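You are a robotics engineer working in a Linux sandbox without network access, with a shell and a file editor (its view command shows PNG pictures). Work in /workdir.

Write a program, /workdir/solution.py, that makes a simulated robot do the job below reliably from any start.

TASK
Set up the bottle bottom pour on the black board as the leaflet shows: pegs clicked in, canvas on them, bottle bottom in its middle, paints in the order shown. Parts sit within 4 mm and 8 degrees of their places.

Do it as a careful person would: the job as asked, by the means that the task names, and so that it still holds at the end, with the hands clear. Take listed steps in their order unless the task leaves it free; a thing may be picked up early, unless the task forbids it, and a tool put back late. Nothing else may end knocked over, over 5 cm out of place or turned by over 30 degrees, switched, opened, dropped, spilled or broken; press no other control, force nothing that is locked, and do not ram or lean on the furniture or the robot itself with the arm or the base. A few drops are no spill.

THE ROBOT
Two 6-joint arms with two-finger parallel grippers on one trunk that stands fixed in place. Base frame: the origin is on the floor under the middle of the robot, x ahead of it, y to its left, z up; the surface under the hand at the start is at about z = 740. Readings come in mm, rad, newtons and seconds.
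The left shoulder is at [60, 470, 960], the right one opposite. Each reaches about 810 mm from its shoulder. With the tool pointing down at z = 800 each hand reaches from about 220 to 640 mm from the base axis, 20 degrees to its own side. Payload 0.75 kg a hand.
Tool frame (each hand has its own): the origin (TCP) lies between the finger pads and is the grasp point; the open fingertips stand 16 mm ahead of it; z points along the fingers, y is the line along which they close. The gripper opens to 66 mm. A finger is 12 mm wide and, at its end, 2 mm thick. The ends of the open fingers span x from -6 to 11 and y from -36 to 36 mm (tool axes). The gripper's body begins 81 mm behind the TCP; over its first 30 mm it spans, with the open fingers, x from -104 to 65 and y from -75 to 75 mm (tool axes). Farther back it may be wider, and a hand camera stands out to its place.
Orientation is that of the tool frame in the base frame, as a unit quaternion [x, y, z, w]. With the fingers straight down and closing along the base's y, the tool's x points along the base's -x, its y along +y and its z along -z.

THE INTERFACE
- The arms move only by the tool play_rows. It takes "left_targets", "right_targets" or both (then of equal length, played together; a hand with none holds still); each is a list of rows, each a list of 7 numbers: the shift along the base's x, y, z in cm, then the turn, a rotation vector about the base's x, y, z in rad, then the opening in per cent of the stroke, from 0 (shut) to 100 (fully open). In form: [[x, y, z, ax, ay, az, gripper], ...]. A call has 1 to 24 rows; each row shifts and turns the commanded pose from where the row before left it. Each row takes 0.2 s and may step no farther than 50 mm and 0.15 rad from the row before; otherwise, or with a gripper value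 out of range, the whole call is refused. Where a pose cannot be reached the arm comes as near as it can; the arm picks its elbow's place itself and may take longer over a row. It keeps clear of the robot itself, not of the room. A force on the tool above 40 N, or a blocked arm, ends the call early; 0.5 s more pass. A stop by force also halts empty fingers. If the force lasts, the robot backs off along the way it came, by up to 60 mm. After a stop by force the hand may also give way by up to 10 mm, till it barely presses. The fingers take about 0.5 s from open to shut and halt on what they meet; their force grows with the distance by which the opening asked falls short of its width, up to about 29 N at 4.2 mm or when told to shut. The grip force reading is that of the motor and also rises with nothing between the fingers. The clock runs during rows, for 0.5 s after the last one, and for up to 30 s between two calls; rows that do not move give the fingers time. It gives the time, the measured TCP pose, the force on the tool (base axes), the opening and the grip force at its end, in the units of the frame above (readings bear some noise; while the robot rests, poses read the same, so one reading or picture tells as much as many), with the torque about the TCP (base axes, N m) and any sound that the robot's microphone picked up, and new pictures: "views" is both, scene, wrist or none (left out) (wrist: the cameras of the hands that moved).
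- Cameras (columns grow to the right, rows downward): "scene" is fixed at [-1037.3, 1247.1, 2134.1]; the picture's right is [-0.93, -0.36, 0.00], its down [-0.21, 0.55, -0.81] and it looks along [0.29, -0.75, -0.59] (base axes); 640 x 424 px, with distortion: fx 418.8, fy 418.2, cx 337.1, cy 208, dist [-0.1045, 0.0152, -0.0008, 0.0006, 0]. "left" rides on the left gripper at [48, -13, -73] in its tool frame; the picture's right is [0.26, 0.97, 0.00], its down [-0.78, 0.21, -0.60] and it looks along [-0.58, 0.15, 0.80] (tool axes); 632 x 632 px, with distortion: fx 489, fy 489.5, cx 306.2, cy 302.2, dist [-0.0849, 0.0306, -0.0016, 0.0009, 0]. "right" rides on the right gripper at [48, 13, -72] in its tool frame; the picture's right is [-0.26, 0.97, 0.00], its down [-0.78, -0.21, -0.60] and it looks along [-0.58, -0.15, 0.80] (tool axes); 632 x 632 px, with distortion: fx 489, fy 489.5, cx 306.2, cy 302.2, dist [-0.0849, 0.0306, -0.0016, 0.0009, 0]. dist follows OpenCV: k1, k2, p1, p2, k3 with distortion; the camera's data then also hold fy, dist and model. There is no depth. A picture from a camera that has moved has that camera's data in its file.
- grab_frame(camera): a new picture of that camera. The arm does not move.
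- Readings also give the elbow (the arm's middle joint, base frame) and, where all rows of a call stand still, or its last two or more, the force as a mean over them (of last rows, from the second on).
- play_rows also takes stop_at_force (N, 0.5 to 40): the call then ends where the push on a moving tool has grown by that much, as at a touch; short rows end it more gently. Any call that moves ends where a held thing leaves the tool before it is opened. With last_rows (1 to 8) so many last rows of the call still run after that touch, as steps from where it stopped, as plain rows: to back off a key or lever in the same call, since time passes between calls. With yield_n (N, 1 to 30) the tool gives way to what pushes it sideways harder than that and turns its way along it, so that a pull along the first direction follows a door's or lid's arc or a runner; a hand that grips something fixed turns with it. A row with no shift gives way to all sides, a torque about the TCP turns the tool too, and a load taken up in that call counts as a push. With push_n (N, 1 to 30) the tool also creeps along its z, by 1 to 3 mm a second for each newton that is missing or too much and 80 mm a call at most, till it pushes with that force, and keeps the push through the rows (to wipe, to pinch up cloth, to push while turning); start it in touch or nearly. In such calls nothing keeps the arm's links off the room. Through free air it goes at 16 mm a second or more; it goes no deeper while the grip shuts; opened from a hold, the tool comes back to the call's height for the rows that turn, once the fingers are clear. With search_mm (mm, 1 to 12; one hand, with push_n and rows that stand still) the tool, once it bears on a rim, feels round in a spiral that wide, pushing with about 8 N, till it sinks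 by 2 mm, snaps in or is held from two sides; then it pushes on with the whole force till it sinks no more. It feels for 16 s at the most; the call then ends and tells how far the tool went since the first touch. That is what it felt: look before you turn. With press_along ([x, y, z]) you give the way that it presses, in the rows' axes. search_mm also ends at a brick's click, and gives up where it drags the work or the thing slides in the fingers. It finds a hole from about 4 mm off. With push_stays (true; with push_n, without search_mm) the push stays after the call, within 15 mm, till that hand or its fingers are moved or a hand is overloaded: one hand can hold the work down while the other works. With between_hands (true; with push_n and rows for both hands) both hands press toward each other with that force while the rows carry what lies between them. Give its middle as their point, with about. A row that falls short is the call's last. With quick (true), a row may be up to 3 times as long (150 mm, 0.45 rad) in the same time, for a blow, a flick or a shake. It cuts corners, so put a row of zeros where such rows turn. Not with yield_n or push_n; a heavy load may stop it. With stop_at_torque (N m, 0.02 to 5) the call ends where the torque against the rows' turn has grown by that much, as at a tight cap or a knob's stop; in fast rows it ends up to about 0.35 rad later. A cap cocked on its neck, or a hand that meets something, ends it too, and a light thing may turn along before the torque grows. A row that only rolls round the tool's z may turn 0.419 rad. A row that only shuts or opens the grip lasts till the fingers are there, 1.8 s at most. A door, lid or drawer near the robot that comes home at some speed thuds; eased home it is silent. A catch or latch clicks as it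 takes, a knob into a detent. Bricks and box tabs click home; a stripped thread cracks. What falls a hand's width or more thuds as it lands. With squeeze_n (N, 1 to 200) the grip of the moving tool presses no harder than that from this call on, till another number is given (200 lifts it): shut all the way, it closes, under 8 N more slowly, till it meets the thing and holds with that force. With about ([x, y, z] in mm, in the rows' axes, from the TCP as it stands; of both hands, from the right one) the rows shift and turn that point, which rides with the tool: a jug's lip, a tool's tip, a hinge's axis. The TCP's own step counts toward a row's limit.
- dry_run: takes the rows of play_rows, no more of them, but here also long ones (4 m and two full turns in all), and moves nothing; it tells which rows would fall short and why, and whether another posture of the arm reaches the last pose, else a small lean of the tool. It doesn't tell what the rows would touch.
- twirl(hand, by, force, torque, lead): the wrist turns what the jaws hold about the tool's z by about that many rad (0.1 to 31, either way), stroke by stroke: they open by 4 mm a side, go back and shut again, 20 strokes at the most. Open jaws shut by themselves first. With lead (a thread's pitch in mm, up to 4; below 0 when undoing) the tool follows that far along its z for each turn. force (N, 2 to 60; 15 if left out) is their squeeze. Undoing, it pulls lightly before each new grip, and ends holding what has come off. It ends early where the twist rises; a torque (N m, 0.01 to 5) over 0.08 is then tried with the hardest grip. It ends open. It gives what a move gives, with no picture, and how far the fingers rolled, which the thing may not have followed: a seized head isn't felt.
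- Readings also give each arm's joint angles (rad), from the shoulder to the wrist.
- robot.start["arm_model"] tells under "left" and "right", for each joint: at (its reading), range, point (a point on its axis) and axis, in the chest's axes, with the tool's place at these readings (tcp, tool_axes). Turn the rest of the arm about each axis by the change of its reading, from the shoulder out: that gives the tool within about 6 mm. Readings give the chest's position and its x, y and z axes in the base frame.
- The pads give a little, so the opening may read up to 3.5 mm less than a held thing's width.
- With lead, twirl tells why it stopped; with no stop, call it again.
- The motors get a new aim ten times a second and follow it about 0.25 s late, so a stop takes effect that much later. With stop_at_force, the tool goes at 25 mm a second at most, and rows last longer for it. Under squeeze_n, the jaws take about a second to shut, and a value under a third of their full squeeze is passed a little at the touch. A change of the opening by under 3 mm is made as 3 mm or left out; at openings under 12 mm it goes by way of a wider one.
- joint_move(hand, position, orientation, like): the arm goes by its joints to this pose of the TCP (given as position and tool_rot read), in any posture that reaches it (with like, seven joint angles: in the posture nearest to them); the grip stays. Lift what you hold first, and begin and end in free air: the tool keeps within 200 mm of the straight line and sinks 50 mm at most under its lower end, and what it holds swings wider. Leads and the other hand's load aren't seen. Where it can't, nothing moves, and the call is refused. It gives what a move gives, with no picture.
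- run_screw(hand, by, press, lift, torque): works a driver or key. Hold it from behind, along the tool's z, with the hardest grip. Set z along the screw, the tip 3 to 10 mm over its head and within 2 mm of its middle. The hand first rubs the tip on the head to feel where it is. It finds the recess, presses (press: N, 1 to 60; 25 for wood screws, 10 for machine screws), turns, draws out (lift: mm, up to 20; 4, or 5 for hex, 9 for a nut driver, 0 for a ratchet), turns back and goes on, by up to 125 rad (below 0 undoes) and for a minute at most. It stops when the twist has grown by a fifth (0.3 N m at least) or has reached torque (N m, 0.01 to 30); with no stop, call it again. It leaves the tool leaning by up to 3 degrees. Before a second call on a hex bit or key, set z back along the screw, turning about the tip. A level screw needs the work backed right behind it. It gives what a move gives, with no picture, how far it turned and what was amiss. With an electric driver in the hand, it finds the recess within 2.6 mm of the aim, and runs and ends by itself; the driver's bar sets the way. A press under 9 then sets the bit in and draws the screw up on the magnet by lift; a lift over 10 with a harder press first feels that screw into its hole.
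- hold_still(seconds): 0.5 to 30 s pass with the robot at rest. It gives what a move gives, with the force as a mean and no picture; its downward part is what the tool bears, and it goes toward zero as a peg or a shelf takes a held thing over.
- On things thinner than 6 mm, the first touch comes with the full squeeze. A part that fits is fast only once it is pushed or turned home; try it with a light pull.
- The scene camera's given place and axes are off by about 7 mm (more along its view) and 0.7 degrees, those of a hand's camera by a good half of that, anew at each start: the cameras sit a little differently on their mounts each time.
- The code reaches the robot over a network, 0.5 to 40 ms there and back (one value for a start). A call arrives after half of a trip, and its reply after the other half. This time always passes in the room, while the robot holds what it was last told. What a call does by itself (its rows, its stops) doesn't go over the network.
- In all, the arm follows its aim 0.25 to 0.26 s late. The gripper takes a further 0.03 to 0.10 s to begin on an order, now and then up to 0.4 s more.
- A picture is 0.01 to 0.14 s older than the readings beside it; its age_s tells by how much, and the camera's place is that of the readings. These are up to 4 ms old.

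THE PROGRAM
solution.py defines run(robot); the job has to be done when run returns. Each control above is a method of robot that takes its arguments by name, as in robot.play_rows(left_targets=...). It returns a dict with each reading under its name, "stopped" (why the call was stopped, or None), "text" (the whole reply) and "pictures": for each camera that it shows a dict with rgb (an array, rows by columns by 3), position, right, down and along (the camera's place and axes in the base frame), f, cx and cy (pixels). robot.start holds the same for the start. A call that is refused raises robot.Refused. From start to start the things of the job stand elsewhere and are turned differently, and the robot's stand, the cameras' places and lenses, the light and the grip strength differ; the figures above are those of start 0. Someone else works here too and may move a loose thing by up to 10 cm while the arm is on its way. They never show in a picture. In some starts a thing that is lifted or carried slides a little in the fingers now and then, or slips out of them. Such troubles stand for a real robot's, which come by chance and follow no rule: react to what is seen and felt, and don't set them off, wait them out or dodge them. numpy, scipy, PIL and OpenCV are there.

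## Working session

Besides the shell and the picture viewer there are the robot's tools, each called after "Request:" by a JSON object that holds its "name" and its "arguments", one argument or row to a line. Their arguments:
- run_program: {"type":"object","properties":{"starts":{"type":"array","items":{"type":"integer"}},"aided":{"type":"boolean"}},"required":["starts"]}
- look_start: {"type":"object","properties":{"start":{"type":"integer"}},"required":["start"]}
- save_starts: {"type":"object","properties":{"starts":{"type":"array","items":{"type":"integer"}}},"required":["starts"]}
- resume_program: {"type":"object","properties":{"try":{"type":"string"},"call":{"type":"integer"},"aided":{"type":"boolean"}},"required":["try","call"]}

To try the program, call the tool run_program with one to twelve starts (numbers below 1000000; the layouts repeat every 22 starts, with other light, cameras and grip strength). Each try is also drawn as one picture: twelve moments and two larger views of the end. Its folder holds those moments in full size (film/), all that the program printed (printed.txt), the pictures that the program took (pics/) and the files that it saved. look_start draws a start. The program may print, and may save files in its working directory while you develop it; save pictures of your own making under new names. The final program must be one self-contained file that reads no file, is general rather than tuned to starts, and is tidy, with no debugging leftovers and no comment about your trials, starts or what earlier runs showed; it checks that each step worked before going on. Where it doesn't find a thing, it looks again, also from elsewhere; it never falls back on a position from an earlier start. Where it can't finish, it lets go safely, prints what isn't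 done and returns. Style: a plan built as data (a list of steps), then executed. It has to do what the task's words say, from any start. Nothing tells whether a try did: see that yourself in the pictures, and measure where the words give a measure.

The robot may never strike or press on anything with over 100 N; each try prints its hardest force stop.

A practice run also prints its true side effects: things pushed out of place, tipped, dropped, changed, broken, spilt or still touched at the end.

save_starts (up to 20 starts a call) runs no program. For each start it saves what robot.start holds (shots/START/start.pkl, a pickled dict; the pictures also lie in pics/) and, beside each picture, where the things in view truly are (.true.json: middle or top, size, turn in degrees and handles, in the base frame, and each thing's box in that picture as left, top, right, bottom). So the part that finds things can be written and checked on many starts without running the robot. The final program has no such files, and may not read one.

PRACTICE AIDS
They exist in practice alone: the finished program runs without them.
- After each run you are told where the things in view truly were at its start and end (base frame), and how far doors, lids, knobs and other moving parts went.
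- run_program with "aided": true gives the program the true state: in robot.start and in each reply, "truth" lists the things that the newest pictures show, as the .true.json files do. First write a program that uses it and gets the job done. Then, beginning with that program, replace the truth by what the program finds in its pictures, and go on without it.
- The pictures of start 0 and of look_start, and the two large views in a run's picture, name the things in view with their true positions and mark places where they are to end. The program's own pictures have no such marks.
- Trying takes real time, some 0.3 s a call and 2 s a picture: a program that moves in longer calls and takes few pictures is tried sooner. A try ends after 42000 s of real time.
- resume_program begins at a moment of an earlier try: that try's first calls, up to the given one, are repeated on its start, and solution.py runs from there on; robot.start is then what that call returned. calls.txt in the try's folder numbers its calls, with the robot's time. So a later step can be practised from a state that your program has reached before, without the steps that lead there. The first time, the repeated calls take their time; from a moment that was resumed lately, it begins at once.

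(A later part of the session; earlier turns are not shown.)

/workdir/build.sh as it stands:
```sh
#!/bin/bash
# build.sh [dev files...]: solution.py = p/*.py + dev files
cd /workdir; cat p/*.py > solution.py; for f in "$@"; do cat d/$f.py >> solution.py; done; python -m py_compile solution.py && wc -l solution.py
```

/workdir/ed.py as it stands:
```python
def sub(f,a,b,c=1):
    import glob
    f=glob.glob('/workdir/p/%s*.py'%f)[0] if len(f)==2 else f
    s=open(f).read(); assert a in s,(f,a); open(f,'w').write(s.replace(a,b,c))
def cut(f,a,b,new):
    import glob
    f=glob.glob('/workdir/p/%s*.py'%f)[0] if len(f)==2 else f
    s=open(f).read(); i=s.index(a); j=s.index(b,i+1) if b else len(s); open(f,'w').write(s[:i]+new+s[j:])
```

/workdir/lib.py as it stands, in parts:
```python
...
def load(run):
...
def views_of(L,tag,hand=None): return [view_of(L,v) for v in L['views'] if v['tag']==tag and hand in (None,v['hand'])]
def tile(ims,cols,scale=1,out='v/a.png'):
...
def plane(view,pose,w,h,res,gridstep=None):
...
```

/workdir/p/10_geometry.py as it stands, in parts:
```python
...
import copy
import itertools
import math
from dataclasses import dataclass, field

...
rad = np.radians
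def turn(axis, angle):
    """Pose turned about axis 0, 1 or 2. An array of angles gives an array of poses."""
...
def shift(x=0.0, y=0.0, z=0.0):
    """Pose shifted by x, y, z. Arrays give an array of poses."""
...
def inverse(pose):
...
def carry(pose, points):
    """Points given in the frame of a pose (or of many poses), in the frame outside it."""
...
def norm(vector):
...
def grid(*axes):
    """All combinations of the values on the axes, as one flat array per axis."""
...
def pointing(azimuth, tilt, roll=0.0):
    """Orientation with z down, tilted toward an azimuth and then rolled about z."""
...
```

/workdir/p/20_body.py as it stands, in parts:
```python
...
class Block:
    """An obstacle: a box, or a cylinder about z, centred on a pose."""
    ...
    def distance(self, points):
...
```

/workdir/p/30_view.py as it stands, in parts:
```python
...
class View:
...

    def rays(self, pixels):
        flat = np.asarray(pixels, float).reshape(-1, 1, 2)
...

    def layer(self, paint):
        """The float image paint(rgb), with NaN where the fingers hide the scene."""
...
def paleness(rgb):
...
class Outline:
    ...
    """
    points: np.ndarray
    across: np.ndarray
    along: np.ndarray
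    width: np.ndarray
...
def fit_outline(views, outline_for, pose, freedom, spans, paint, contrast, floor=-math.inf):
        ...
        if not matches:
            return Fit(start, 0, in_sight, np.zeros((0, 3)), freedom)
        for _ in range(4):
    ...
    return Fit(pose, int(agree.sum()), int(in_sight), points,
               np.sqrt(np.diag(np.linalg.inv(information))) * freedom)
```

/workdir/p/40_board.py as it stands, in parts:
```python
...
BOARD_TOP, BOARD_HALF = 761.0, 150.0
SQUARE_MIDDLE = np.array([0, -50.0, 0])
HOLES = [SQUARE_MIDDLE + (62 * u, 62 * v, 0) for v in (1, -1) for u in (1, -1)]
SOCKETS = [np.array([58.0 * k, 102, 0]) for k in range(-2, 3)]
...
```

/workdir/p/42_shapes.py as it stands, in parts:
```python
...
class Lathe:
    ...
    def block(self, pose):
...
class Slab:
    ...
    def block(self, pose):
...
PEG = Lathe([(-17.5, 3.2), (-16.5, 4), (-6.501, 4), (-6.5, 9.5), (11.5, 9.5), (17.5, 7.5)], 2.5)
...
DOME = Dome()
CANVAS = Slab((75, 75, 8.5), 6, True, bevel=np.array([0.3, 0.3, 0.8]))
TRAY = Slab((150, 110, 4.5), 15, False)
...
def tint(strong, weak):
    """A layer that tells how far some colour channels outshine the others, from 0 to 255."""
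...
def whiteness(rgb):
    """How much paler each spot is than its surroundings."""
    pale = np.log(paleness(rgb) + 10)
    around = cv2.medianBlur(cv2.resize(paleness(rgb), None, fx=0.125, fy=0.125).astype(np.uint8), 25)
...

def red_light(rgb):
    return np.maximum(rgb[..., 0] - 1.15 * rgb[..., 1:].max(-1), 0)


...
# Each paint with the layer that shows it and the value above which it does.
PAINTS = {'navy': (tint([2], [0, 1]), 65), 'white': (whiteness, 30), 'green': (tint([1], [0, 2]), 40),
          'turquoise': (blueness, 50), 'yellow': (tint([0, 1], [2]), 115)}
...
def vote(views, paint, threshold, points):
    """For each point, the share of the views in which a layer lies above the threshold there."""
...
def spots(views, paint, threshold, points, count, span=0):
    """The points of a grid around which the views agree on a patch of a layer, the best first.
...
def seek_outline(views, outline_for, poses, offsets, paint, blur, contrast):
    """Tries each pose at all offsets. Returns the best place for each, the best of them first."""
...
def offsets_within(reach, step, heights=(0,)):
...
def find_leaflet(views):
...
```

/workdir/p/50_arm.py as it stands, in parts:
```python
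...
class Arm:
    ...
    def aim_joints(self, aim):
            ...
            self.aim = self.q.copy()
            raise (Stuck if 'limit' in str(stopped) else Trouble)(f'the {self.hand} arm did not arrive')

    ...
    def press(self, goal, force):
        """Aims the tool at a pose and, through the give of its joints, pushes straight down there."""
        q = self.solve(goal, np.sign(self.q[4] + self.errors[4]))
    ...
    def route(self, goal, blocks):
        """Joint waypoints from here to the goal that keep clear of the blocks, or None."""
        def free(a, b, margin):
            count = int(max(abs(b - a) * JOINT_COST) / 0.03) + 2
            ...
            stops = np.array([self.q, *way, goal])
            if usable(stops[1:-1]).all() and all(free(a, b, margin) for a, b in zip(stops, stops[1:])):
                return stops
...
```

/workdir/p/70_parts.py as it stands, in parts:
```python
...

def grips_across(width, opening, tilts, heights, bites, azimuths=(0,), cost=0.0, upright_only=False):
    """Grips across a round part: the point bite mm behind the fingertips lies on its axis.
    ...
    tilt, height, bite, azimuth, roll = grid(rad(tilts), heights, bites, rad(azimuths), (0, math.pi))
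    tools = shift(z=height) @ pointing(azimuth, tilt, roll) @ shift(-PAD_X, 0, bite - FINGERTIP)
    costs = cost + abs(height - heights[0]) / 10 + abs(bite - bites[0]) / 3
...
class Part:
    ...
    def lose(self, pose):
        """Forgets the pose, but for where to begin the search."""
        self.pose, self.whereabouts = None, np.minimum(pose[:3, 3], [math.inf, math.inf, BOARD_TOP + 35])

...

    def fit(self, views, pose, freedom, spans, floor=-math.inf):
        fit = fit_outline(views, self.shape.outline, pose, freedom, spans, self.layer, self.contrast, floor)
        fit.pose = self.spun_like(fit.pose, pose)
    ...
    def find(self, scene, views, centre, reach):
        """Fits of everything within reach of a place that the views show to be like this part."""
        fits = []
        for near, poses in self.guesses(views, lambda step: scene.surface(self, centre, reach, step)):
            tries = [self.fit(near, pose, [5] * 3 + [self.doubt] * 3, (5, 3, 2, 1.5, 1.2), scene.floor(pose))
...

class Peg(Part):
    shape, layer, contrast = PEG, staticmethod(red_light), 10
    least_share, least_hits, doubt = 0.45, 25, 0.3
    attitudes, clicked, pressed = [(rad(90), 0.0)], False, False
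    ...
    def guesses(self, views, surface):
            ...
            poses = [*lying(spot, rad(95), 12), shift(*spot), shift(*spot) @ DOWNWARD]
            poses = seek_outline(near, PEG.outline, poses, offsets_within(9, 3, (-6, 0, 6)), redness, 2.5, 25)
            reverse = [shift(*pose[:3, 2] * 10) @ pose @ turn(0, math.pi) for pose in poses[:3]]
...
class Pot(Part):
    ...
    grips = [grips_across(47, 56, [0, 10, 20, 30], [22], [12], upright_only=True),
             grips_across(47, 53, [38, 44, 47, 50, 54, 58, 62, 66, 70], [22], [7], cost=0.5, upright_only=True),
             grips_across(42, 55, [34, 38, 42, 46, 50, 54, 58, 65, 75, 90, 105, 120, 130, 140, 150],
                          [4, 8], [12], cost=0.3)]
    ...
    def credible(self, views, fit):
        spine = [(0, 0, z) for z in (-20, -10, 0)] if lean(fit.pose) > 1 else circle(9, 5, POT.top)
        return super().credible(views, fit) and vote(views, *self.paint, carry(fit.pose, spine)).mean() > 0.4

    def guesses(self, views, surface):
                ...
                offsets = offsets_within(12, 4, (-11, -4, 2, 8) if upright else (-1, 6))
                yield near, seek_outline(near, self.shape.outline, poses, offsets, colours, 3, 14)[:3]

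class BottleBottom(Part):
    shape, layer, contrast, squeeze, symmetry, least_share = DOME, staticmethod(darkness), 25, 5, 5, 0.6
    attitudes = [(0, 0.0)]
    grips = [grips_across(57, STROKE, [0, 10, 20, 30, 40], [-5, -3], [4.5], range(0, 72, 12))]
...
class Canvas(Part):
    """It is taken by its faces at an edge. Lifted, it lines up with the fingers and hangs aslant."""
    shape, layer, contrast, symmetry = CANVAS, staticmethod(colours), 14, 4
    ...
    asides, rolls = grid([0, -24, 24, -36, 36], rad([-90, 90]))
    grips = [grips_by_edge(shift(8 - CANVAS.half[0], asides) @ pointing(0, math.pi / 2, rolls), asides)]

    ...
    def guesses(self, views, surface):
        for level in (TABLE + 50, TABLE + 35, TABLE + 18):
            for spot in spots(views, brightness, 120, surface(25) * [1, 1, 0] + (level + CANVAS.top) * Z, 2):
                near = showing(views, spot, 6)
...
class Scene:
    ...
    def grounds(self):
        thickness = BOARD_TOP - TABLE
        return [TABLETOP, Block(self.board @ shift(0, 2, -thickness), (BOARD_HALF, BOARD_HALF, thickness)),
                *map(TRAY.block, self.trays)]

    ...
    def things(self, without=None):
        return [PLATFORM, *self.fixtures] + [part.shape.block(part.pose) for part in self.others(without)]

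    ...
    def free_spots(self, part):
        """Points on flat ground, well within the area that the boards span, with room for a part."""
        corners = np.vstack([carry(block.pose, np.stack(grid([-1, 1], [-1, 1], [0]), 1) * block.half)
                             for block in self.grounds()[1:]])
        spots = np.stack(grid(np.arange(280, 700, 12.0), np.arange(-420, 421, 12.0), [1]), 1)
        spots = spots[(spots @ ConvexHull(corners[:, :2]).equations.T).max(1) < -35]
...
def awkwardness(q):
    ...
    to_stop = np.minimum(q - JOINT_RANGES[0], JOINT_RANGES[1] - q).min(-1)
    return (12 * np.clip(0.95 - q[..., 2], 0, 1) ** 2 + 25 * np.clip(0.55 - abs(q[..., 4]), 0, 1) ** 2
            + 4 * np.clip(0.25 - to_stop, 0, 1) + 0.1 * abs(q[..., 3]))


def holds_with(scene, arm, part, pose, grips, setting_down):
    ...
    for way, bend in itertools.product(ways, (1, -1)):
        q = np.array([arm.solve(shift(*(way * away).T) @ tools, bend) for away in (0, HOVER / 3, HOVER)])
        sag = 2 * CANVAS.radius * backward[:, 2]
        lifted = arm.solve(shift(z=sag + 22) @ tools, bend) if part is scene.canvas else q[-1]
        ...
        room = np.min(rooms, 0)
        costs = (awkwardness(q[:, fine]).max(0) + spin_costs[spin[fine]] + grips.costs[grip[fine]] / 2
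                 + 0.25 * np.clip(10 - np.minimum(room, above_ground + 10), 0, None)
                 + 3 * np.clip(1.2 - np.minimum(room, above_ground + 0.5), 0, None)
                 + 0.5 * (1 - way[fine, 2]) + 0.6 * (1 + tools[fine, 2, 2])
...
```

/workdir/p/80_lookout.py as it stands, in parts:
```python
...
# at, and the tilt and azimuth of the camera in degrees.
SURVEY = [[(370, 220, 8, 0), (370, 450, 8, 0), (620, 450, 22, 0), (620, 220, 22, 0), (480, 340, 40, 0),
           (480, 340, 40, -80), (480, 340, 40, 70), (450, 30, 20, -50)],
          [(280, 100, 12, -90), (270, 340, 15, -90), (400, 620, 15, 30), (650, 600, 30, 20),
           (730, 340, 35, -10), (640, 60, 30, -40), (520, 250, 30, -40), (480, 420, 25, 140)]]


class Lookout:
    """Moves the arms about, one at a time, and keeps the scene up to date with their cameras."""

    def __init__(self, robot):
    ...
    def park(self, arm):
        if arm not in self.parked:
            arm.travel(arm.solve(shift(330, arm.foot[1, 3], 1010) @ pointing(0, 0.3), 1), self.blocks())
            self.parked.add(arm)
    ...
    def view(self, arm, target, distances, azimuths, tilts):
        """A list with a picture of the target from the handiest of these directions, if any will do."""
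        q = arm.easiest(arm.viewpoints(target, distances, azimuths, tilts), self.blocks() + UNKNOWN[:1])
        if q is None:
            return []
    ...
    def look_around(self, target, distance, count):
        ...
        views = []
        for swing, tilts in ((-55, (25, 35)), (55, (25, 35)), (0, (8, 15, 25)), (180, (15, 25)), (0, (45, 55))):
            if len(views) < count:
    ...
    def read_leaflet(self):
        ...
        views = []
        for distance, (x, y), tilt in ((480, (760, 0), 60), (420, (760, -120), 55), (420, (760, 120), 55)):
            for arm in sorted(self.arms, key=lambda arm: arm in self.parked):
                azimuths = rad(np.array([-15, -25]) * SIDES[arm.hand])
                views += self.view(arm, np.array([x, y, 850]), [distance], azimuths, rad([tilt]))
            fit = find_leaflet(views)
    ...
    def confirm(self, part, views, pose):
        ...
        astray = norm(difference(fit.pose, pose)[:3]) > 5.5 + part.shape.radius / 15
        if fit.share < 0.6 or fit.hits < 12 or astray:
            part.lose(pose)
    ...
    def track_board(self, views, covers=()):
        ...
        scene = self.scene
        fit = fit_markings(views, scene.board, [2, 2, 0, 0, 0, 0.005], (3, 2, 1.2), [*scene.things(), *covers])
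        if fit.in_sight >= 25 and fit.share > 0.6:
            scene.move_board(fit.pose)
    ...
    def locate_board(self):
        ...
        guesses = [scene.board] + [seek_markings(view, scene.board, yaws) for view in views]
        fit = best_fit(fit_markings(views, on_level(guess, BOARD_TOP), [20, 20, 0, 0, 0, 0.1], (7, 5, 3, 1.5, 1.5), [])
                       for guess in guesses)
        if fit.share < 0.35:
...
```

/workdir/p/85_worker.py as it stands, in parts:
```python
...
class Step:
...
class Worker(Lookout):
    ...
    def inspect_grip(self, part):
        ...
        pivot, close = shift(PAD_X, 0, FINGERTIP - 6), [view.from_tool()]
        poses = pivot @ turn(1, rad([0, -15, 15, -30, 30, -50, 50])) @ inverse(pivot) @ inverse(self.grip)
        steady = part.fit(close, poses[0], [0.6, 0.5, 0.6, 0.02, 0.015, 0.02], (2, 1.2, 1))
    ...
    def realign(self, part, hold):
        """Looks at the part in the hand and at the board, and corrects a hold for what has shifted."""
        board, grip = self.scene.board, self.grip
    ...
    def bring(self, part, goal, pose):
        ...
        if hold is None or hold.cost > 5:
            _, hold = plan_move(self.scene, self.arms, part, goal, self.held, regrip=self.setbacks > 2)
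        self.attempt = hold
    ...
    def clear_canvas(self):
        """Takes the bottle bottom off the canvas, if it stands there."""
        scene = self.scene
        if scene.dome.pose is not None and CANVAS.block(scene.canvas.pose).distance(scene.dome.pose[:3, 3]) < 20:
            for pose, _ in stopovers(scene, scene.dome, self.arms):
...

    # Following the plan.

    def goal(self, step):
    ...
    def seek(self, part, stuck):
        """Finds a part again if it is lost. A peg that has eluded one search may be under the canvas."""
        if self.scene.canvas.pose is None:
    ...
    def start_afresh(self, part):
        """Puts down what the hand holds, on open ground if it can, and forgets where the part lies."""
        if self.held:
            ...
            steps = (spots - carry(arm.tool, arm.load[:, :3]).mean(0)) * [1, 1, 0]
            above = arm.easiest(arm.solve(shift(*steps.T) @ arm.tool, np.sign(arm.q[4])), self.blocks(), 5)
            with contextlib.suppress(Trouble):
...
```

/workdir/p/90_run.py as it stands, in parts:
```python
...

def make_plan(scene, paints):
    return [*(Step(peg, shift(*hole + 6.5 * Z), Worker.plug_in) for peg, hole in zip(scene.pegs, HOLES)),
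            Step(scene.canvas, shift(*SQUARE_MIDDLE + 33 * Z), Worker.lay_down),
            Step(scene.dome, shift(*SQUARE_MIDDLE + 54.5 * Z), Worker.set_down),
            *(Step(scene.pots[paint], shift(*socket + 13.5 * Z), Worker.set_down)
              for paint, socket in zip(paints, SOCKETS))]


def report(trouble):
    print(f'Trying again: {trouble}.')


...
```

```bash
cd /workdir && python - <<'E'
from ed import *
cut('30','    def rays(self','    def layer(self','')
sub('30','    points: np.ndarray\n    spread: np.ndarray\n','    points: np.ndarray\n')
sub('30','np.zeros((0, 3)), freedom)','np.zeros((0, 3)))')
sub('30','''points,
               np.sqrt(np.diag(np.linalg.inv(information))) * freedom)''','points)')
cut('42','    pale = np.log(paleness','\n\ndef red_light','''    pale = paleness(rgb)
    small = cv2.resize(pale, None, fx=0.125, fy=0.125).astype(np.uint8)
    around = cv2.resize(cv2.medianBlur(small, 25), pale.shape[::-1])
    return 400 * np.log((pale + 10) / (around + 10.0))
''')
cut('42',"PAINTS = {","\n\n# ---","""PAINTS = {'navy': (tint([2], [0, 1]), 65), 'white': (whiteness, 30), 'turquoise': (blueness, 50),
          'green': (tint([1], [0, 2]), 40), 'yellow': (tint([0, 1], [2]), 115)}
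""")
sub('50',"""            raise (Stuck if 'limit' in str(stopped) else Trouble)(f'the {self.hand} arm did not arrive')""",
"""            trouble = Stuck if 'limit' in str(stopped) else Trouble
            raise trouble(f'the {self.hand} arm did not arrive')""")
sub('50','Aims the tool at a pose and, through the give of its joints, pushes straight down there.','Aims the tool at a pose and, through the give of its joints, pushes straight down.')
sub('50','''        def free(a, b, margin):''','''        def free(a, b):''')
sub('50','''all(free(a, b, margin) for a, b in zip(stops, stops[1:]))''','all(map(free, stops, stops[1:]))')
cut('70','def grips_across(','    tools = shift(z=height)','''def grips_across(width, opening, tilts, heights, bites, azimuths=(0,), cost=0, upright_only=False):
    """Grips across a round part: the point bite mm behind the fingertips lies on its axis.

    Seen end-on, a part with a plain top shows nothing of how it slides; such grips cost more.
    """
    tilt, height, bite, azimuth, roll = grid(rad(tilts), heights, bites, rad(azimuths), (0, np.pi))
''')
sub('70','''        self.pose, self.whereabouts = None, np.minimum(pose[:3, 3], [math.inf, math.inf, BOARD_TOP + 35])''',
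'''        self.pose, self.whereabouts = None, np.r_[pose[:2, 3], min(pose[2, 3], BOARD_TOP + 35)]''')
sub('70','''freedom, spans, self.layer, self.contrast, floor)''','''freedom, spans,
                          self.layer, self.contrast, floor)''')
cut('70','        fits = []\n        for near, poses','\n\nclass Peg','''        surface = functools.partial(scene.surface, self, centre, reach)
        freedom, fits = [5] * 3 + [self.doubt] * 3, []
        for near, poses in self.guesses(views, surface) if views else ():
            for pose in poses:
                fit = self.fit(near, pose, freedom, (5, 3, 2, 1.5, 1.2), scene.floor(pose))
                if self.credible(near, fit):
                    fits.append(fit)
        return fits
''')
sub('10','import itertools\n','import functools\nimport itertools\n')
sub('10','from dataclasses import dataclass, field','from dataclasses import dataclass')
sub('70','''            poses = seek_outline(near, PEG.outline, poses, offsets_within(9, 3, (-6, 0, 6)), redness, 2.5, 25)''',
'''            offsets = offsets_within(9, 3, (-6, 0, 6))
            poses = seek_outline(near, PEG.outline, poses, offsets, redness, 2.5, 25)''')
sub('70','[22], [7], cost=0.5, upright_only=True),','[22], [7],\n                          cost=0.5, upright_only=True),')
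sub('70','''        return super().credible(views, fit) and vote(views, *self.paint, carry(fit.pose, spine)).mean() > 0.4''',
'''        return (super().credible(views, fit)
                and vote(views, *self.paint, carry(fit.pose, spine)).mean() > 0.4)''')
sub('70','''                yield near, seek_outline(near, self.shape.outline, poses, offsets, colours, 3, 14)[:3]''',
'''                poses = seek_outline(near, self.shape.outline, poses, offsets, colours, 3, 14)
                yield near, poses[:3]''')
sub('70','''    shape, layer, contrast, squeeze, symmetry, least_share = DOME, staticmethod(darkness), 25, 5, 5, 0.6
    attitudes = [(0, 0.0)]''','''    shape, layer, contrast, symmetry = DOME, staticmethod(darkness), 25, 5
    squeeze, least_share, attitudes = 5, 0.6, [(0, 0.0)]''')
sub('70','It is taken by its faces at an edge. Lifted, it lines up with the fingers and hangs aslant.','Taken by its faces at an edge, it lines up with the fingers and hangs aslant.')
sub('70','''    grips = [grips_by_edge(shift(8 - CANVAS.half[0], asides) @ pointing(0, math.pi / 2, rolls), asides)]''',
'''    grips = [grips_by_edge(shift(8 - CANVAS.radius, asides) @ pointing(0, math.pi / 2, rolls),
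                           asides)]''')
sub('70','''            for spot in spots(views, brightness, 120, surface(25) * [1, 1, 0] + (level + CANVAS.top) * Z, 2):''',
'''            tops = surface(25) * [1, 1, 0] + (level + CANVAS.top) * Z
            for spot in spots(views, brightness, 120, tops, 2):''')
sub('70','''        return [TABLETOP, Block(self.board @ shift(0, 2, -thickness), (BOARD_HALF, BOARD_HALF, thickness)),
                *map(TRAY.block, self.trays)]''','''        board = Block(self.board @ shift(0, 2, -thickness), (BOARD_HALF, BOARD_HALF, thickness))
        return [TABLETOP, board, *map(TRAY.block, self.trays)]''')
sub('70','''        return [PLATFORM, *self.fixtures] + [part.shape.block(part.pose) for part in self.others(without)]''',
'''        parts = [part.shape.block(part.pose) for part in self.others(without)]
        return [PLATFORM, *self.fixtures, *parts]''')
cut('70','        """Points on flat ground, well','        spots = np.stack(grid(np.arange(280','''        """Points on flat ground, well within the span of the boards, with room for a part."""
        square = np.stack(grid([-1, 1], [-1, 1], [0]), 1)
        corners = np.vstack([carry(b.pose, square * b.half) for b in self.grounds()[1:]])
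''')
sub('70','''    return (12 * np.clip(0.95 - q[..., 2], 0, 1) ** 2 + 25 * np.clip(0.55 - abs(q[..., 4]), 0, 1) ** 2
''','''    return (12 * np.clip(0.95 - q[..., 2], 0, 1) ** 2
            + 25 * np.clip(0.55 - abs(q[..., 4]), 0, 1) ** 2
''')
sub('70','''@ tools, bend) for away in (0, HOVER / 3, HOVER)])''','''@ tools, bend)
                      for away in (0, HOVER / 3, HOVER)])''')
sub('70','''        costs = (awkwardness(q[:, fine]).max(0) + spin_costs[spin[fine]] + grips.costs[grip[fine]] / 2
''','''        costs = (awkwardness(q[:, fine]).max(0)
                 + spin_costs[spin[fine]] + grips.costs[grip[fine]] / 2
''')
cut('80','SURVEY = [[','\n\nclass Lookout','''SURVEY = [[(370, 220, 8, 0), (370, 450, 8, 0), (620, 450, 22, 0), (620, 220, 22, 0),
           (480, 340, 40, 0), (480, 340, 40, -80), (480, 340, 40, 70), (450, 30, 20, -50)],
          [(280, 100, 12, -90), (270, 340, 15, -90), (400, 620, 15, 30), (650, 600, 30, 20),
           (730, 340, 35, -10), (640, 60, 30, -40), (520, 250, 30, -40), (480, 420, 25, 140)]]
# Sides from which to look at a place: the swing from the arm's own side and the tilts, in degrees.
ASPECTS = [(-55, (25, 35)), (55, (25, 35)), (0, (8, 15, 25)), (180, (15, 25)), (0, (45, 55))]
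# Views toward the leaflet: the y looked at, and the distance and tilt of the camera.
LEAFLET_VIEWS = [(0, 480, 60), (-120, 420, 55), (120, 420, 55)]
''')
sub('80','''            arm.travel(arm.solve(shift(330, arm.foot[1, 3], 1010) @ pointing(0, 0.3), 1), self.blocks())''',
'''            rest = shift(330, arm.foot[1, 3], 1010) @ pointing(0, 0.3)
            arm.travel(arm.solve(rest, 1), self.blocks())''')
cut('80','        """A list with a picture','        if q is None','''        """A list with a picture of the target from the handiest of these directions, if any."""
        options = arm.viewpoints(target, distances, azimuths, tilts)
        q = arm.easiest(options, self.blocks() + UNKNOWN[:1])
''')
sub('80','((-55, (25, 35)), (55, (25, 35)), (0, (8, 15, 25)), (180, (15, 25)), (0, (45, 55))):','ASPECTS:')
sub('80','distance, (x, y), tilt in ((480, (760, 0), 60), (420, (760, -120), 55), (420, (760, 120), 55)):','y, distance, tilt in LEAFLET_VIEWS:')
sub('80','np.array([x, y, 850])','np.array([760, y, 850])')
sub('80','''(3, 2, 1.2), [*scene.things(), *covers])''','''(3, 2, 1.2),
                           [*scene.things(), *covers])''')
sub('80','''[20, 20, 0, 0, 0, 0.1], (7, 5, 3, 1.5, 1.5), [])
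                       for guess in guesses)''','''[20, 20, 0, 0, 0, 0.1],
                                    (7, 5, 3, 1.5, 1.5), []) for guess in guesses)''')
sub('80','if fit.share < 0.6 or fit.hits < 12 or astray','if fit.share < part.least_share or fit.hits < 12 or astray')
sub('85','''        poses = pivot @ turn(1, rad([0, -15, 15, -30, 30, -50, 50])) @ inverse(pivot) @ inverse(self.grip)''',
'''        poses = pivot @ turn(1, rad([0, -15, 15, -30, 30, -50, 50])) @ inverse(self.grip @ pivot)''')
sub('85','Looks at the part in the hand and at the board, and corrects a hold for what has shifted.','Looks at the part in the hand and at the board, and corrects a hold for any shift.')
sub('85','''self.held, regrip=self.setbacks > 2)''','''self.held, self.setbacks > 2)''')
cut('85','        scene = self.scene\n        if scene.dome.pose is not None and CANVAS','\n    # Following the plan','''        scene, dome, canvas = self.scene, self.scene.dome, self.scene.canvas.pose
        if dome.pose is not None and CANVAS.block(canvas).distance(dome.pose[:3, 3]) < 20:
            for pose, _ in stopovers(scene, dome, self.arms):
                if norm((pose - canvas)[:3, 3]) > 180:
                    self.work_on(Step(dome, inverse(scene.board) @ pose, Worker.set_aside, 40))
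                    return
''')
sub('85','Finds a part again if it is lost. A peg that has eluded one search may be under the canvas.','Finds a part if it is lost. A peg that has eluded one search may be under the canvas.')
sub('85','Puts down what the hand holds, on open ground if it can, and forgets where the part lies.','Puts down what the hand holds, on open ground if it can, and forgets where it lies.')
sub('85','''            above = arm.easiest(arm.solve(shift(*steps.T) @ arm.tool, np.sign(arm.q[4])), self.blocks(), 5)''',
'''            options = arm.solve(shift(*steps.T) @ arm.tool, np.sign(arm.q[4]))
            above = arm.easiest(options, self.blocks(), 5)''')
cut('90','def make_plan','\n\ndef report','''def make_plan(scene, paints):
    """The steps in their order: pegs, canvas, bottle bottom, then the paints."""
    return [*(Step(peg, shift(*hole + 6.5 * Z), Worker.plug_in)
              for peg, hole in zip(scene.pegs, HOLES)),
            Step(scene.canvas, shift(*SQUARE_MIDDLE + 33 * Z), Worker.lay_down),
            Step(scene.dome, shift(*SQUARE_MIDDLE + 54.5 * Z), Worker.set_down),
            *(Step(scene.pots[paint], shift(*socket + 13.5 * Z), Worker.set_down)
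              for paint, socket in zip(paints, SOCKETS))]
''')
E
grep -n '.\{101,\}' p/*.py; grep -n "field(" p/*.py; grep -n "PAINTS\|\.parts" d/*.py | head; ./build.sh log trace full; cat d/log.py | head -70
```

```text
d/full.py:11:    for p in w.scene.parts: say(p.name, p.pose is not None and (p.pose[:3, 3], np.degrees(lean(p.pose)).round()))
d/log.py:31:                board=w.scene.board, trays=w.scene.trays, stand=w.scene.stand, clicked=[p.clicked for p in w.scene.pegs], fixtures=[(b.pose, b.half) for b in w.scene.fixtures], poses=[p.pose for p in w.scene.parts], order=getattr(w, 'order', None))
d/log.py:40:    for p, P in zip(w.scene.parts, S['poses']): p.pose = P
d/setup.py:7:    for p in w.scene.parts: say(p.name, p.pose[:3, 3], np.degrees(lean(p.pose)).round())
2294 solution.py
# ---- development only: log of all calls
import pickle, time as _time, traceback, base64, io, os
np.set_printoptions(precision=1, suppress=True, linewidth=170)
_LOG = open('dev.txt', 'w')
def say(*a): print(*a, file=_LOG, flush=True)
class Spy:
    def __init__(s, robot):
        s._r = robot; s.start = robot.start; s.Refused = robot.Refused; s.log = []; s.views = []; s.tag = ''; s.n = 0; s.states = {}
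    def __getattr__(s, name):
        f = getattr(s._r, name)
        def call(**k):
            s.n += 1
            try: r = f(**k)
            except s.Refused as e: say('#%d REFUSED' % s.n, name, str(e)[:200]); raise
            s.log.append((name, k, {a: b for a, b in r.items() if a != 'pictures'}, s.n, s.tag))
            extra = [l for l in r['text'].split('\n') if l.strip() and not l.startswith(('time', 'left_', 'right_', 'chest', 'picture', 'truth')) and 'allow a turn' not in l and 'stops so far' not in l]
            if name != 'grab_frame' and (extra or r['stopped']): say('   #%d' % s.n, r['stopped'], '|'.join(extra)[:300])
            return r
        return call
    def save(s, **extra):
        pickle.dump(dict(log=s.log, views=s.views, start={a: b for a, b in s.start.items() if a != 'pictures'}, **extra), open('log.pkl', 'wb'))
def _photograph(arm):
    r = arm.robot.grab_frame(camera=arm.hand); picture = r['pictures'][arm.hand]
    arm.robot.views.append(dict(hand=arm.hand, q=arm.q.copy(), gap=arm.gap, errors=arm.errors.copy(), tag=arm.robot.tag, call=arm.robot.n, truth=r.get('truth'),
                                meta={a: b for a, b in picture.items() if a != 'rgb'}))
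    v = View(picture, arm.tool, arm.mount, arm.gap); v.number = len(arm.robot.views) - 1; v.truth = r.get('truth'); return v
Arm.photograph = _photograph
def fmt(d): return '[%.1f %.1f %.1f | %.1f %.1f %.1f]' % (*d[:3], *np.degrees(d[3:]))
def state_of(w):
    return dict(n=w.arms[0].robot.n, arms=[dict(errors=a.errors, aim=a.aim, trim=a.trim, opening=a.opening) for a in w.arms], parked=[a.hand for a in w.parked],
                board=w.scene.board, trays=w.scene.trays, stand=w.scene.stand, clicked=[p.clicked for p in w.scene.pegs], fixtures=[(b.pose, b.half) for b in w.scene.fixtures], poses=[p.pose for p in w.scene.parts], order=getattr(w, 'order', None))
def checkpoint(w, name):
    say('== checkpoint', name, 'call', w.arms[0].robot.n); pickle.dump(state_of(w), open('state_%s.pkl' % name.replace(' ', '_'), 'wb'))
def restore(w, S):
    for a, d in zip(w.arms, S['arms']): vars(a).update(d)
    w.arms[0].robot.n = S['n']; w.parked = {a for a in w.arms if a.hand in S['parked']}; w.scene = Scene(S['board']); w.scene.trays = S['trays']; w.surveyed = True
    w.scene.fixtures = [Block(*b) for b in S['fixtures']]; w.order = S['order']; w.scene.leaflet = w.scene.fixtures[0]
    w.scene.stand = S.get('stand', S['fixtures'][2][0])
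    for p, c in zip(w.scene.pegs, S.get('clicked', [])): p.clicked = c
    for p, P in zip(w.scene.parts, S['poses']): p.pose = P
MOVES = []
def _rec(name):
    f = getattr(Arm, name)
    def g(a, *x, **k):
        q0, aim0 = a.q.copy(), a.aim.copy(); r = f(a, *x, **k)
        MOVES.append(dict(kind=name, hand=a.hand, q0=q0, aim0=aim0, aims=np.array(x[0]) if x else None, aim=a.aim.copy(), q=a.q.copy(), n=a.robot.n, F=a.reply[a.hand + '_force'], t=a.reply['time'], opts=k)); return r
    setattr(Arm, name, g)
_rec('play'); _rec('swing')
```

```bash
cd /workdir && python - <<'E'
from ed import *
cut('42',"PAINTS = {","\n\n# ---","""PAINTS = {'navy': (tint([2], [0, 1]), 65),
          'white': (whiteness, 30),
          'green': (tint([1], [0, 2]), 40),
          'turquoise': (blueness, 50),
          'yellow': (tint([0, 1], [2]), 115)}
""")
E
./build.sh log trace full; python - <<'E'
from t8 import *
run='036_start61'; L=load(run); S,A=scene_of(run); V=views_of(L,'survey')
for p in (S.pegs[0],S.pots['white'],S.canvas,S.dome):
    P=p.pose; p.pose=None; F=p.find(S,V,MIDDLE,700); p.pose=P; print(p.name,len(F),min(norm((f.pose-P)[:3,3]) for f in F), p.find(S,[],MIDDLE,100))
V=views_of(L,'leaflet'); f=find_leaflet(V); print(paint_order(V,f.pose))
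tile([plane(V[0],f.pose@SHEET,215,155,0.4)],1)
E
```

```text
2297 solution.py
peg 1 7 0.09543442144342862 []
white paint 1 1.1740477550281412 []
canvas 4 0.0 []
bottle bottom 2 0.9216837967700258 []
['navy', 'white', 'turquoise', 'green', 'yellow']
```

View /workdir/v/a.png

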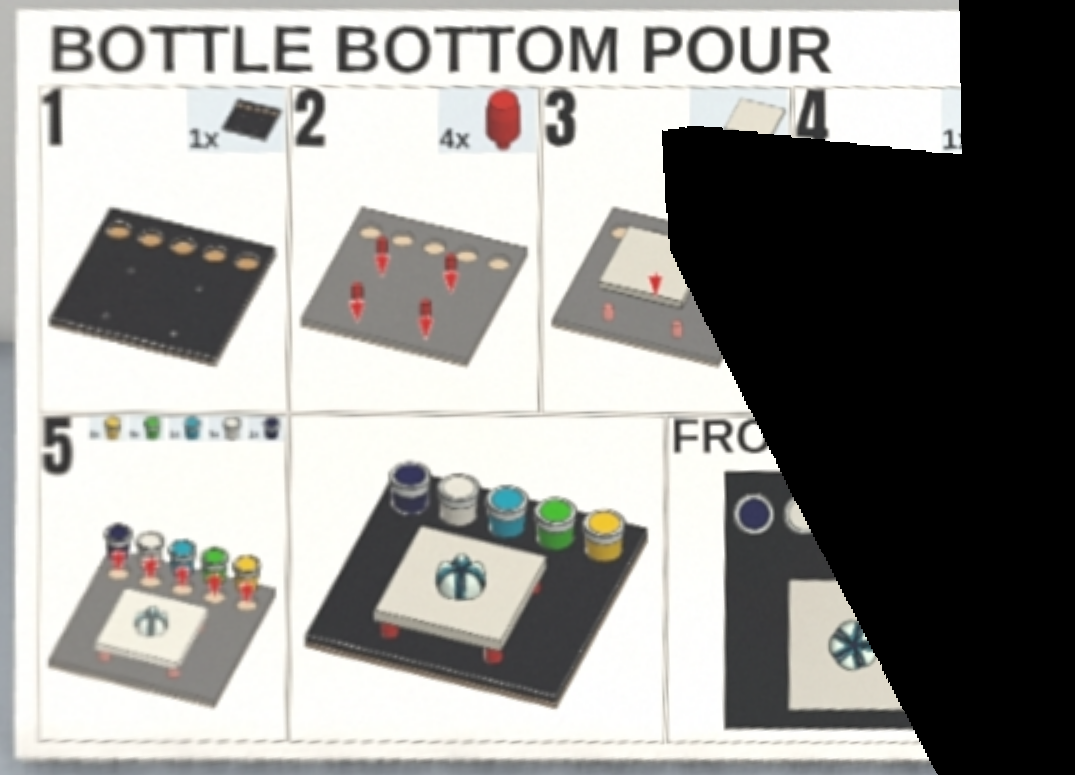

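Request:
{"name": "run_program", "arguments": {
  "starts": [71,72,73,74,76,77,78,79,81,82,83,84],
  "aided": true
}}

```text
start 71: the program ran to its end; ended at 1296 s after 915 calls; force stops 0; side effects: none; picture: runs/038_start71/film.png
truly, at the start (base frame, mm): black pouring board middle [456.0, -67.0, 750.0], turned 2.0 degrees; small blank canvas middle [490.0, 245.0, 787.0], turned -90.0 degrees; small bottle bottom middle [332.0, -324.0, 762.0], turned -171.0 degrees; navy paint pot middle [493.0, -369.0, 775.0], turned -157.0 degrees; white paint pot middle [586.0, -456.0, 775.0], turned 172.0 degrees; turquoise paint pot middle [375.0, -435.0, 775.0], turned -9.0 degrees; green paint pot middle [586.0, -273.0, 775.0], turned -70.0 degrees; yellow paint pot middle [455.0, -447.0, 775.0], turned 25.0 degrees; red peg middle [369.0, 235.0, 759.0], turned -165.0 degrees; red peg middle [377.0, 159.0, 758.0], turned 21.0 degrees; canvas board middle [440.0, 245.0, 759.0], turned -90.0 degrees; paint pot board middle [448.0, -350.0, 744.0], turned -90.0 degrees; pouring leaflet middle [743.0, -123.0, 873.0], turned -87.0 degrees
truly, at the end (base frame, mm): black pouring board middle [456.0, -68.0, 750.0], turned 2.0 degrees; small blank canvas middle [457.0, -118.0, 794.0], turned -89.0 degrees; navy paint pot middle [336.0, 27.0, 775.0], turned -120.0 degrees; white paint pot middle [394.0, 30.0, 775.0], turned -154.0 degrees; turquoise paint pot middle [452.0, 32.0, 775.0], turned 152.0 degrees; yellow paint pot middle [568.0, 38.0, 775.0], turned -167.0 degrees; red peg middle [394.0, -60.0, 768.0], turned 174.0 degrees; paint pot board middle [448.0, -350.0, 744.0], turned -90.0 degrees; canvas board middle [441.0,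 245.0, 759.0], turned -90.0 degrees
The pour is set up.

start 72: the program ran to its end; ended at 1439 s after 1030 calls; force stops 0; side effects: none; picture: runs/038_start72/film.png
truly, at the start (base frame, mm): black pouring board middle [503.0, 40.0, 750.0], turned -85.0 degrees; small blank canvas middle [548.0, 350.0, 787.0], turned -90.0 degrees; small bottle bottom middle [531.0, -375.0, 759.0], turned 174.0 degrees; navy paint pot middle [644.0, -407.0, 761.0], turned -10.0 degrees; white paint pot middle [628.0, -273.0, 775.0], turned 121.0 degrees; turquoise paint pot middle [375.0, -281.0, 775.0], turned -70.0 degrees; green paint pot middle [496.0, -289.0, 775.0], turned 61.0 degrees; yellow paint pot middle [457.0, -414.0, 761.0], turned -143.0 degrees; red peg middle [374.0, 447.0, 758.0], turned -60.0 degrees; red peg middle [515.0, 472.0, 751.0], turned 14.0 degrees; red peg middle [418.0, 419.0, 759.0], turned 29.0 degrees; red peg middle [445.0, 232.0, 755.0], turned -130.0 degrees; paint pot board middle [498.0, -250.0, 744.0], turned -90.0 degrees; canvas board middle [498.0, 350.0, 759.0], turned -90.0 degrees
truly, at the end (base frame, mm): black pouring board middle [503.0, 40.0, 750.0], turned -85.0 degrees; small blank canvas middle [452.0, 35.0, 794.0], turned -86.0 degrees; small bottle bottom middle [452.0, 35.0, 815.0], turned -13.0 degrees; navy paint pot middle [592.0, 164.0, 775.0], turned 114.0 degrees; white paint pot middle [597.0, 106.0, 775.0], turned 0.0 degrees; turquoise paint pot middle [602.0, 48.0, 775.0], turned 88.0 degrees; green paint pot middle [608.0, -9.0, 775.0], turned -16.0 degrees; yellow paint pot middle [614.0, -66.0, 775.0], turned 45.0 degrees; canvas board middle [498.0, 350.0, 759.0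], turned -90.0 degrees; paint pot board middle [498.0, -250.0, 744.0], turned -90.0 degrees
The pour is set up.

start 73: the program ran to its end; ended at 1505 s after 1085 calls; force stops 0; side effects: none; picture: runs/038_start73/film.png
truly, at the start (base frame, mm): black pouring board middle [474.0, 14.0, 750.0], turned -88.0 degrees; small blank canvas middle [556.0, 309.0, 787.0], turned -89.0 degrees; small bottle bottom middle [382.0, -285.0, 762.0], turned -3.0 degrees; navy paint pot middle [426.0, -460.0, 760.0], turned -168.0 degrees; white paint pot middle [492.0, -335.0, 775.0], turned -60.0 degrees; turquoise paint pot middle [596.0, -456.0, 760.0], turned -29.0 degrees; green paint pot middle [557.0, -264.0, 775.0], turned -4.0 degrees; yellow paint pot middle [691.0, -273.0, 760.0], turned -95.0 degrees; red peg middle [545.0, 427.0, 755.0], turned 124.0 degrees; red peg middle [442.0, 406.0, 758.0], turned -108.0 degrees; red peg middle [369.0, 243.0, 758.0], turned -14.0 degrees; red peg middle [447.0, 228.0, 758.0], turned 10.0 degrees; canvas board middle [507.0, 308.0, 759.0], turned -89.0 degrees; paint pot board middle [493.0, -299.0, 744.0], turned -89.0 degrees
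truly, at the end (base frame, mm): black pouring board middle [474.0, 14.0, 750.0], turned -88.0 degrees; small blank canvas middle [421.0, 11.0, 794.0], turned -89.0 degrees; small bottle bottom middle [421.0, 12.0, 815.0], turned -160.0 degrees; navy paint pot middle [570.0, 133.0, 775.0], turned 29.0 degrees; white paint pot middle [572.0, 76.0, 775.0], turned 56.0 degrees; turquoise paint pot middle [574.0, 17.0, 775.0], turned 79.0 degrees; green paint pot middle [576.0, -39.0, 775.0], turned -77.0 degrees; yellow paint pot middle [578.0, -99.0, 775.0], turned -64.0 degrees; red peg middle [358.0, 72.0, 768.0], turned 116.0 degrees; red peg middle [482.0, 76.0, 768.0], turned -141.0 degrees; paint pot board middle [493.0, -299.0, 744.0], turned -89.0 degrees; canvas board middle [507.0, 308.0, 759.0], turned -89.0 degrees
The pour is set up.

start 74: the program ran to its end; ended at 2077 s after 1581 calls; force stops 0; side effects: none; picture: runs/038_start74/film.png
truly, at the start (base frame, mm): black pouring board middle [498.0, 50.0, 750.0], turned -90.0 degrees; small blank canvas middle [539.0, 379.0, 787.0], turned -86.0 degrees; small bottle bottom middle [336.0, -211.0, 759.0], turned -93.0 degrees; navy paint pot middle [651.0, -402.0, 760.0], turned -20.0 degrees; white paint pot middle [499.0, -164.0, 775.0], turned -37.0 degrees; turquoise paint pot middle [579.0, -339.0, 775.0], turned -87.0 degrees; green paint pot middle [606.0, -198.0, 775.0], turned 138.0 degrees; yellow paint pot middle [499.0, -259.0, 775.0], turned -169.0 degrees; red peg middle [411.0, 365.0, 758.0], turned 68.0 degrees; red peg middle [418.0, 318.0, 758.0], turned 28.0 degrees; red peg middle [353.0, 239.0, 757.0], turned -97.0 degrees; red peg middle [579.0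, 258.0, 750.0], turned -78.0 degrees; paint pot board middle [500.0, -257.0, 744.0], turned -86.0 degrees; canvas board middle [489.0, 376.0, 759.0], turned -86.0 degrees
truly, at the end (base frame, mm): black pouring board middle [498.0, 50.0, 750.0], turned -90.0 degrees; small blank canvas middle [448.0, 50.0, 794.0], turned -1.0 degrees; navy paint pot middle [598.0, 166.0, 775.0], turned 83.0 degrees; turquoise paint pot middle [579.0, -339.0, 775.0], turned -87.0 degrees; green paint pot middle [606.0, -198.0, 775.0], turned 138.0 degrees; yellow paint pot middle [499.0, -259.0, 775.0], turned -169.0 degrees; canvas board middle [489.0, 376.0, 759.0], turned -86.0 degrees; paint pot board middle [500.0, -257.0, 744.0], turned -86.0 degrees
Giving up: the white paint cannot be set in place.
Not in place: white paint, turquoise paint, green paint, yellow paint.

start 76: the program ran to its end; ended at 1538 s after 1074 calls; force stops 0; side effects: none; picture: runs/038_start76/film.png
truly, at the start (base frame, mm): black pouring board middle [446.0, -7.0, 750.0], turned -94.0 degrees; small blank canvas middle [492.0, 309.0, 787.0], turned -93.0 degrees; small bottle bottom middle [380.0, -228.0, 762.0], turned 147.0 degrees; navy paint pot middle [456.0, -395.0, 775.0], turned 0.0 degrees; white paint pot middle [477.0, -224.0, 775.0], turned 170.0 degrees; turquoise paint pot middle [539.0, -454.0, 760.0], turned 24.0 degrees; green paint pot middle [581.0, -249.0, 775.0], turned -64.0 degrees; yellow paint pot middle [373.0, -341.0, 775.0], turned -100.0 degrees; red peg middle [296.0, 303.0, 758.0], turned -28.0 degrees; red peg middle [261.0, 378.0, 749.0], turned 176.0 degrees; red peg middle [363.0, 208.0, 758.0], turned -40.0 degrees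; red peg middle [506.0, 411.0, 758.0], turned -90.0 degrees; paint pot board middle [448.0, -298.0, 744.0], turned -88.0 degrees; canvas board middle [442.0, 312.0, 759.0], turned -93.0 degrees
truly, at the end (base frame, mm): black pouring board middle [446.0, -7.0, 750.0], turned -94.0 degrees; small blank canvas middle [394.0, -4.0, 794.0], turned -95.0 degrees; small bottle bottom middle [394.0, -5.0, 815.0], turned 50.0 degrees; navy paint pot middle [555.0, 102.0, 775.0], turned 99.0 degrees; red peg middle [460.0, 54.0, 768.0], turned -142.0 degrees; canvas board middle [442.0, 312.0, 759.0], turned -93.0 degrees; paint pot board middle [448.0, -298.0, 744.0], turned -88.0 degrees
The pour is set up.

start 77: the program ran to its end; ended at 1209 s after 848 calls; force stops 0; side effects: none; picture: runs/038_start77/film.png
truly, at the start (base frame, mm): black pouring board middle [421.0, 64.0, 750.0], turned -91.0 degrees; small blank canvas middle [498.0, 355.0, 787.0], turned -87.0 degrees; small bottle bottom middle [318.0, -167.0, 762.0], turned 127.0 degrees; navy paint pot middle [434.0, -396.0, 761.0], turned -70.0 degrees; white paint pot middle [571.0, -288.0, 775.0], turned 163.0 degrees; turquoise paint pot middle [319.0, -308.0, 775.0], turned -61.0 degrees; green paint pot middle [491.0, -301.0, 775.0], turned 25.0 degrees; yellow paint pot middle [466.0, -216.0, 775.0], turned 151.0 degrees; red peg middle [360.0, 444.0, 758.0], turned -86.0 degrees; red peg middle [281.0, 345.0, 749.0], turned 176.0 degrees; red peg middle [374.0, 295.0, 758.0], turned -2.0 degrees; red peg middle [307.0, 491.0, 749.0], turned 125.0 degrees; paint pot board middle [459.0, -230.0, 744.0], turned -85.0 degrees; canvas board middle [448.0, 353.0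, 759.0], turned -87.0 degrees
truly, at the end (base frame, mm): black pouring board middle [421.0, 64.0, 750.0], turned -91.0 degrees; small blank canvas middle [368.0, 65.0, 794.0], turned -91.0 degrees; navy paint pot middle [524.0, 178.0, 775.0], turned 163.0 degrees; white paint pot middle [522.0, 119.0, 775.0], turned -20.0 degrees; turquoise paint pot middle [520.0, 61.0, 775.0], turned 109.0 degrees; green paint pot middle [519.0, 2.0, 775.0], turned -161.0 degrees; yellow paint pot middle [519.0, -54.0, 775.0], turned -34.0 degrees; canvas board middle [448.0, 353.0, 759.0], turned -87.0 degrees; paint pot board middle [459.0, -230.0, 744.0], turned -85.0 degrees
The pour is set up.

start 78: the program ran to its end; ended at 1248 s after 899 calls; force stops 0; side effects: none; picture: runs/038_start78/film.png
truly, at the start (base frame, mm): black pouring board middle [448.0, 0.0, 750.0], turned -90.0 degrees; small blank canvas middle [498.0, 300.0, 787.0], turned -90.0 degrees; small bottle bottom middle [305.0, -274.0, 762.0], turned -6.0 degrees; navy paint pot middle [533.0, -298.0, 775.0], turned 84.0 degrees; white paint pot middle [431.0, -198.0, 775.0], turned 85.0 degrees; turquoise paint pot middle [303.0, -386.0, 775.0], turned -118.0 degrees; green paint pot middle [509.0, -220.0, 775.0], turned 116.0 degrees; yellow paint pot middle [645.0, -198.0, 760.0], turned -62.0 degrees; red peg middle [266.0, 428.0, 750.0], turned 150.0 degrees; red peg middle [279.0, 348.0, 750.0], turned -155.0 degrees; red peg middle [310.0, 162.0, 749.0], turned 81.0 degrees; red peg middle [356.0, 450.0, 749.0], turned 111.0 degrees; canvas board middle [448.0, 300.0, 759.0], turned -90.0 degrees; paint pot board middle [448.0, -300.0, 744.0], turned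 -90.0 degrees
truly, at the end (base frame, mm): black pouring board middle [448.0, 0.0, 750.0], turned -90.0 degrees; small blank canvas middle [398.0, -1.0, 794.0], turned -89.0 degrees; small bottle bottom middle [398.0, 1.0, 815.0], turned -163.0 degrees; navy paint pot middle [548.0, 116.0, 775.0], turned -115.0 degrees; white paint pot middle [548.0, 58.0, 775.0], turned -9.0 degrees; turquoise paint pot middle [548.0, 2.0, 775.0], turned 43.0 degrees; green paint pot middle [547.0, -57.0, 775.0], turned -124.0 degrees; yellow paint pot middle [548.0, -115.0, 775.0], turned 71.0 degrees; red peg middle [458.0, 62.0, 767.0], turned 89.0 degrees; red peg middle [334.0, 62.0, 768.0], turned -133.0 degrees; canvas board middle [448.0, 300.0, 759.0], turned -90.0 degrees; paint pot board middle [448.0, -300.0, 744.0], turned -90.0 degrees
The pour is set up.

start 79: the simulator could not run this start; take another

start 81: the program ran to its end; ended at 1259 s after 874 calls; force stops 0; side effects: none; picture: runs/038_start81/film.png
truly, at the start (base frame, mm): black pouring board middle [509.0, -52.0, 750.0], turned -94.0 degrees; small blank canvas middle [538.0, 254.0, 787.0], turned -99.0 degrees; small bottle bottom middle [395.0, -332.0, 762.0], turned -63.0 degrees; navy paint pot middle [356.0, -422.0, 775.0], turned -102.0 degrees; white paint pot middle [509.0, -374.0, 775.0], turned 19.0 degrees; turquoise paint pot middle [480.0, -281.0, 775.0], turned -154.0 degrees; green paint pot middle [581.0, -348.0, 775.0], turned -97.0 degrees; yellow paint pot middle [490.0, -464.0, 775.0], turned -154.0 degrees; red peg middle [344.0, 124.0, 750.0], turned 77.0 degrees; red peg middle [444.0, 346.0, 758.0], turned 4.0 degrees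; red peg middle [489.0, 162.0, 758.0], turned -8.0 degrees; paint pot board middle [496.0, -371.0, 744.0], turned -83.0 degrees; canvas board middle [489.0, 262.0, 759.0], turned -99.0 degrees
truly, at the end (base frame, mm): black pouring board middle [510.0, -39.0, 750.0], turned -95.0 degrees; small blank canvas middle [491.0, -14.0, 778.0], turned -97.0 degrees; small bottle bottom middle [395.0, -332.0, 762.0], turned -63.0 degrees; navy paint pot middle [356.0, -422.0, 775.0], turned -102.0 degrees; white paint pot middle [509.0, -374.0, 775.0], turned 19.0 degrees; turquoise paint pot middle [511.0, -229.0, 761.0], turned -171.0 degrees; green paint pot middle [581.0, -348.0, 775.0], turned -97.0 degrees; yellow paint pot middle [491.0, -464.0, 775.0], turned -154.0 degrees; red peg middle [401.0, 32.0, 768.0], turned 170.0 degrees; red peg middle [391.0, -92.0, 768.0], turned 106.0 degrees; red peg middle [515.0, -102.0, 768.0], turned -149.0 degrees; paint pot board middle [496.0, -371.0, 744.0], turned -83.0 degrees; canvas board middle [489.0, 262.0, 759.0], turned -99.0 degrees
Giving up: the canvas cannot be set in place.
Not in place: canvas, bottle bottom, navy paint, white paint, turquoise paint, green paint, yellow paint.

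start 82: the program ran to its end; ended at 1510 s after 1041 calls; force stops 0; side effects: none; picture: runs/038_start82/film.png
truly, at the start (base frame, mm): black pouring board middle [456.0, -99.0, 750.0], turned 83.0 degrees; small blank canvas middle [486.0, 249.0, 787.0], turned -90.0 degrees; small bottle bottom middle [347.0, -369.0, 762.0], turned 179.0 degrees; navy paint pot middle [450.0, -311.0, 775.0], turned -31.0 degrees; white paint pot middle [437.0, -440.0, 775.0], turned -63.0 degrees; turquoise paint pot middle [595.0, -512.0, 775.0], turned 85.0 degrees; green paint pot middle [570.0, -326.0, 775.0], turned 175.0 degrees; yellow paint pot middle [386.0, -565.0, 760.0], turned 177.0 degrees; red peg middle [370.0, 256.0, 759.0], turned 54.0 degrees; red peg middle [380.0, 206.0, 758.0], turned 102.0 degrees; red peg middle [332.0, 148.0, 758.0], turned 51.0 degrees; red peg middle [482.0, 147.0, 759.0], turned 17.0 degrees; paint pot board middle [454.0, -402.0, 744.0], turned -94.0 degrees; canvas board middle [436.0, 249.0, 759.0], turned -90.0 degrees
truly, at the end (base frame, mm): black pouring board middle [456.0, -99.0, 750.0], turned 83.0 degrees; small blank canvas middle [507.0, -106.0, 794.0], turned -96.0 degrees; small bottle bottom middle [508.0, -108.0, 815.0], turned 82.0 degrees; navy paint pot middle [344.0, -203.0, 775.0], turned -18.0 degrees; white paint pot middle [350.0, -146.0, 775.0], turned -71.0 degrees; turquoise paint pot middle [357.0, -87.0, 775.0], turned 151.0 degrees; green paint pot middle [364.0, -28.0, 775.0], turned -151.0 degrees; yellow paint pot middle [370.0, 28.0, 775.0], turned 8.0 degrees; red peg middle [439.0, -160.0, 767.0], turned 93.0 degrees; red peg middle [454.0, -36.0, 767.0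], turned 111.0 degrees; paint pot board middle [454.0, -402.0, 744.0], turned -94.0 degrees; canvas board middle [436.0, 249.0, 759.0], turned -90.0 degrees
The pour is set up.

start 83: the simulator could not run this start; take another

start 84: the simulator could not run this start; take another
```

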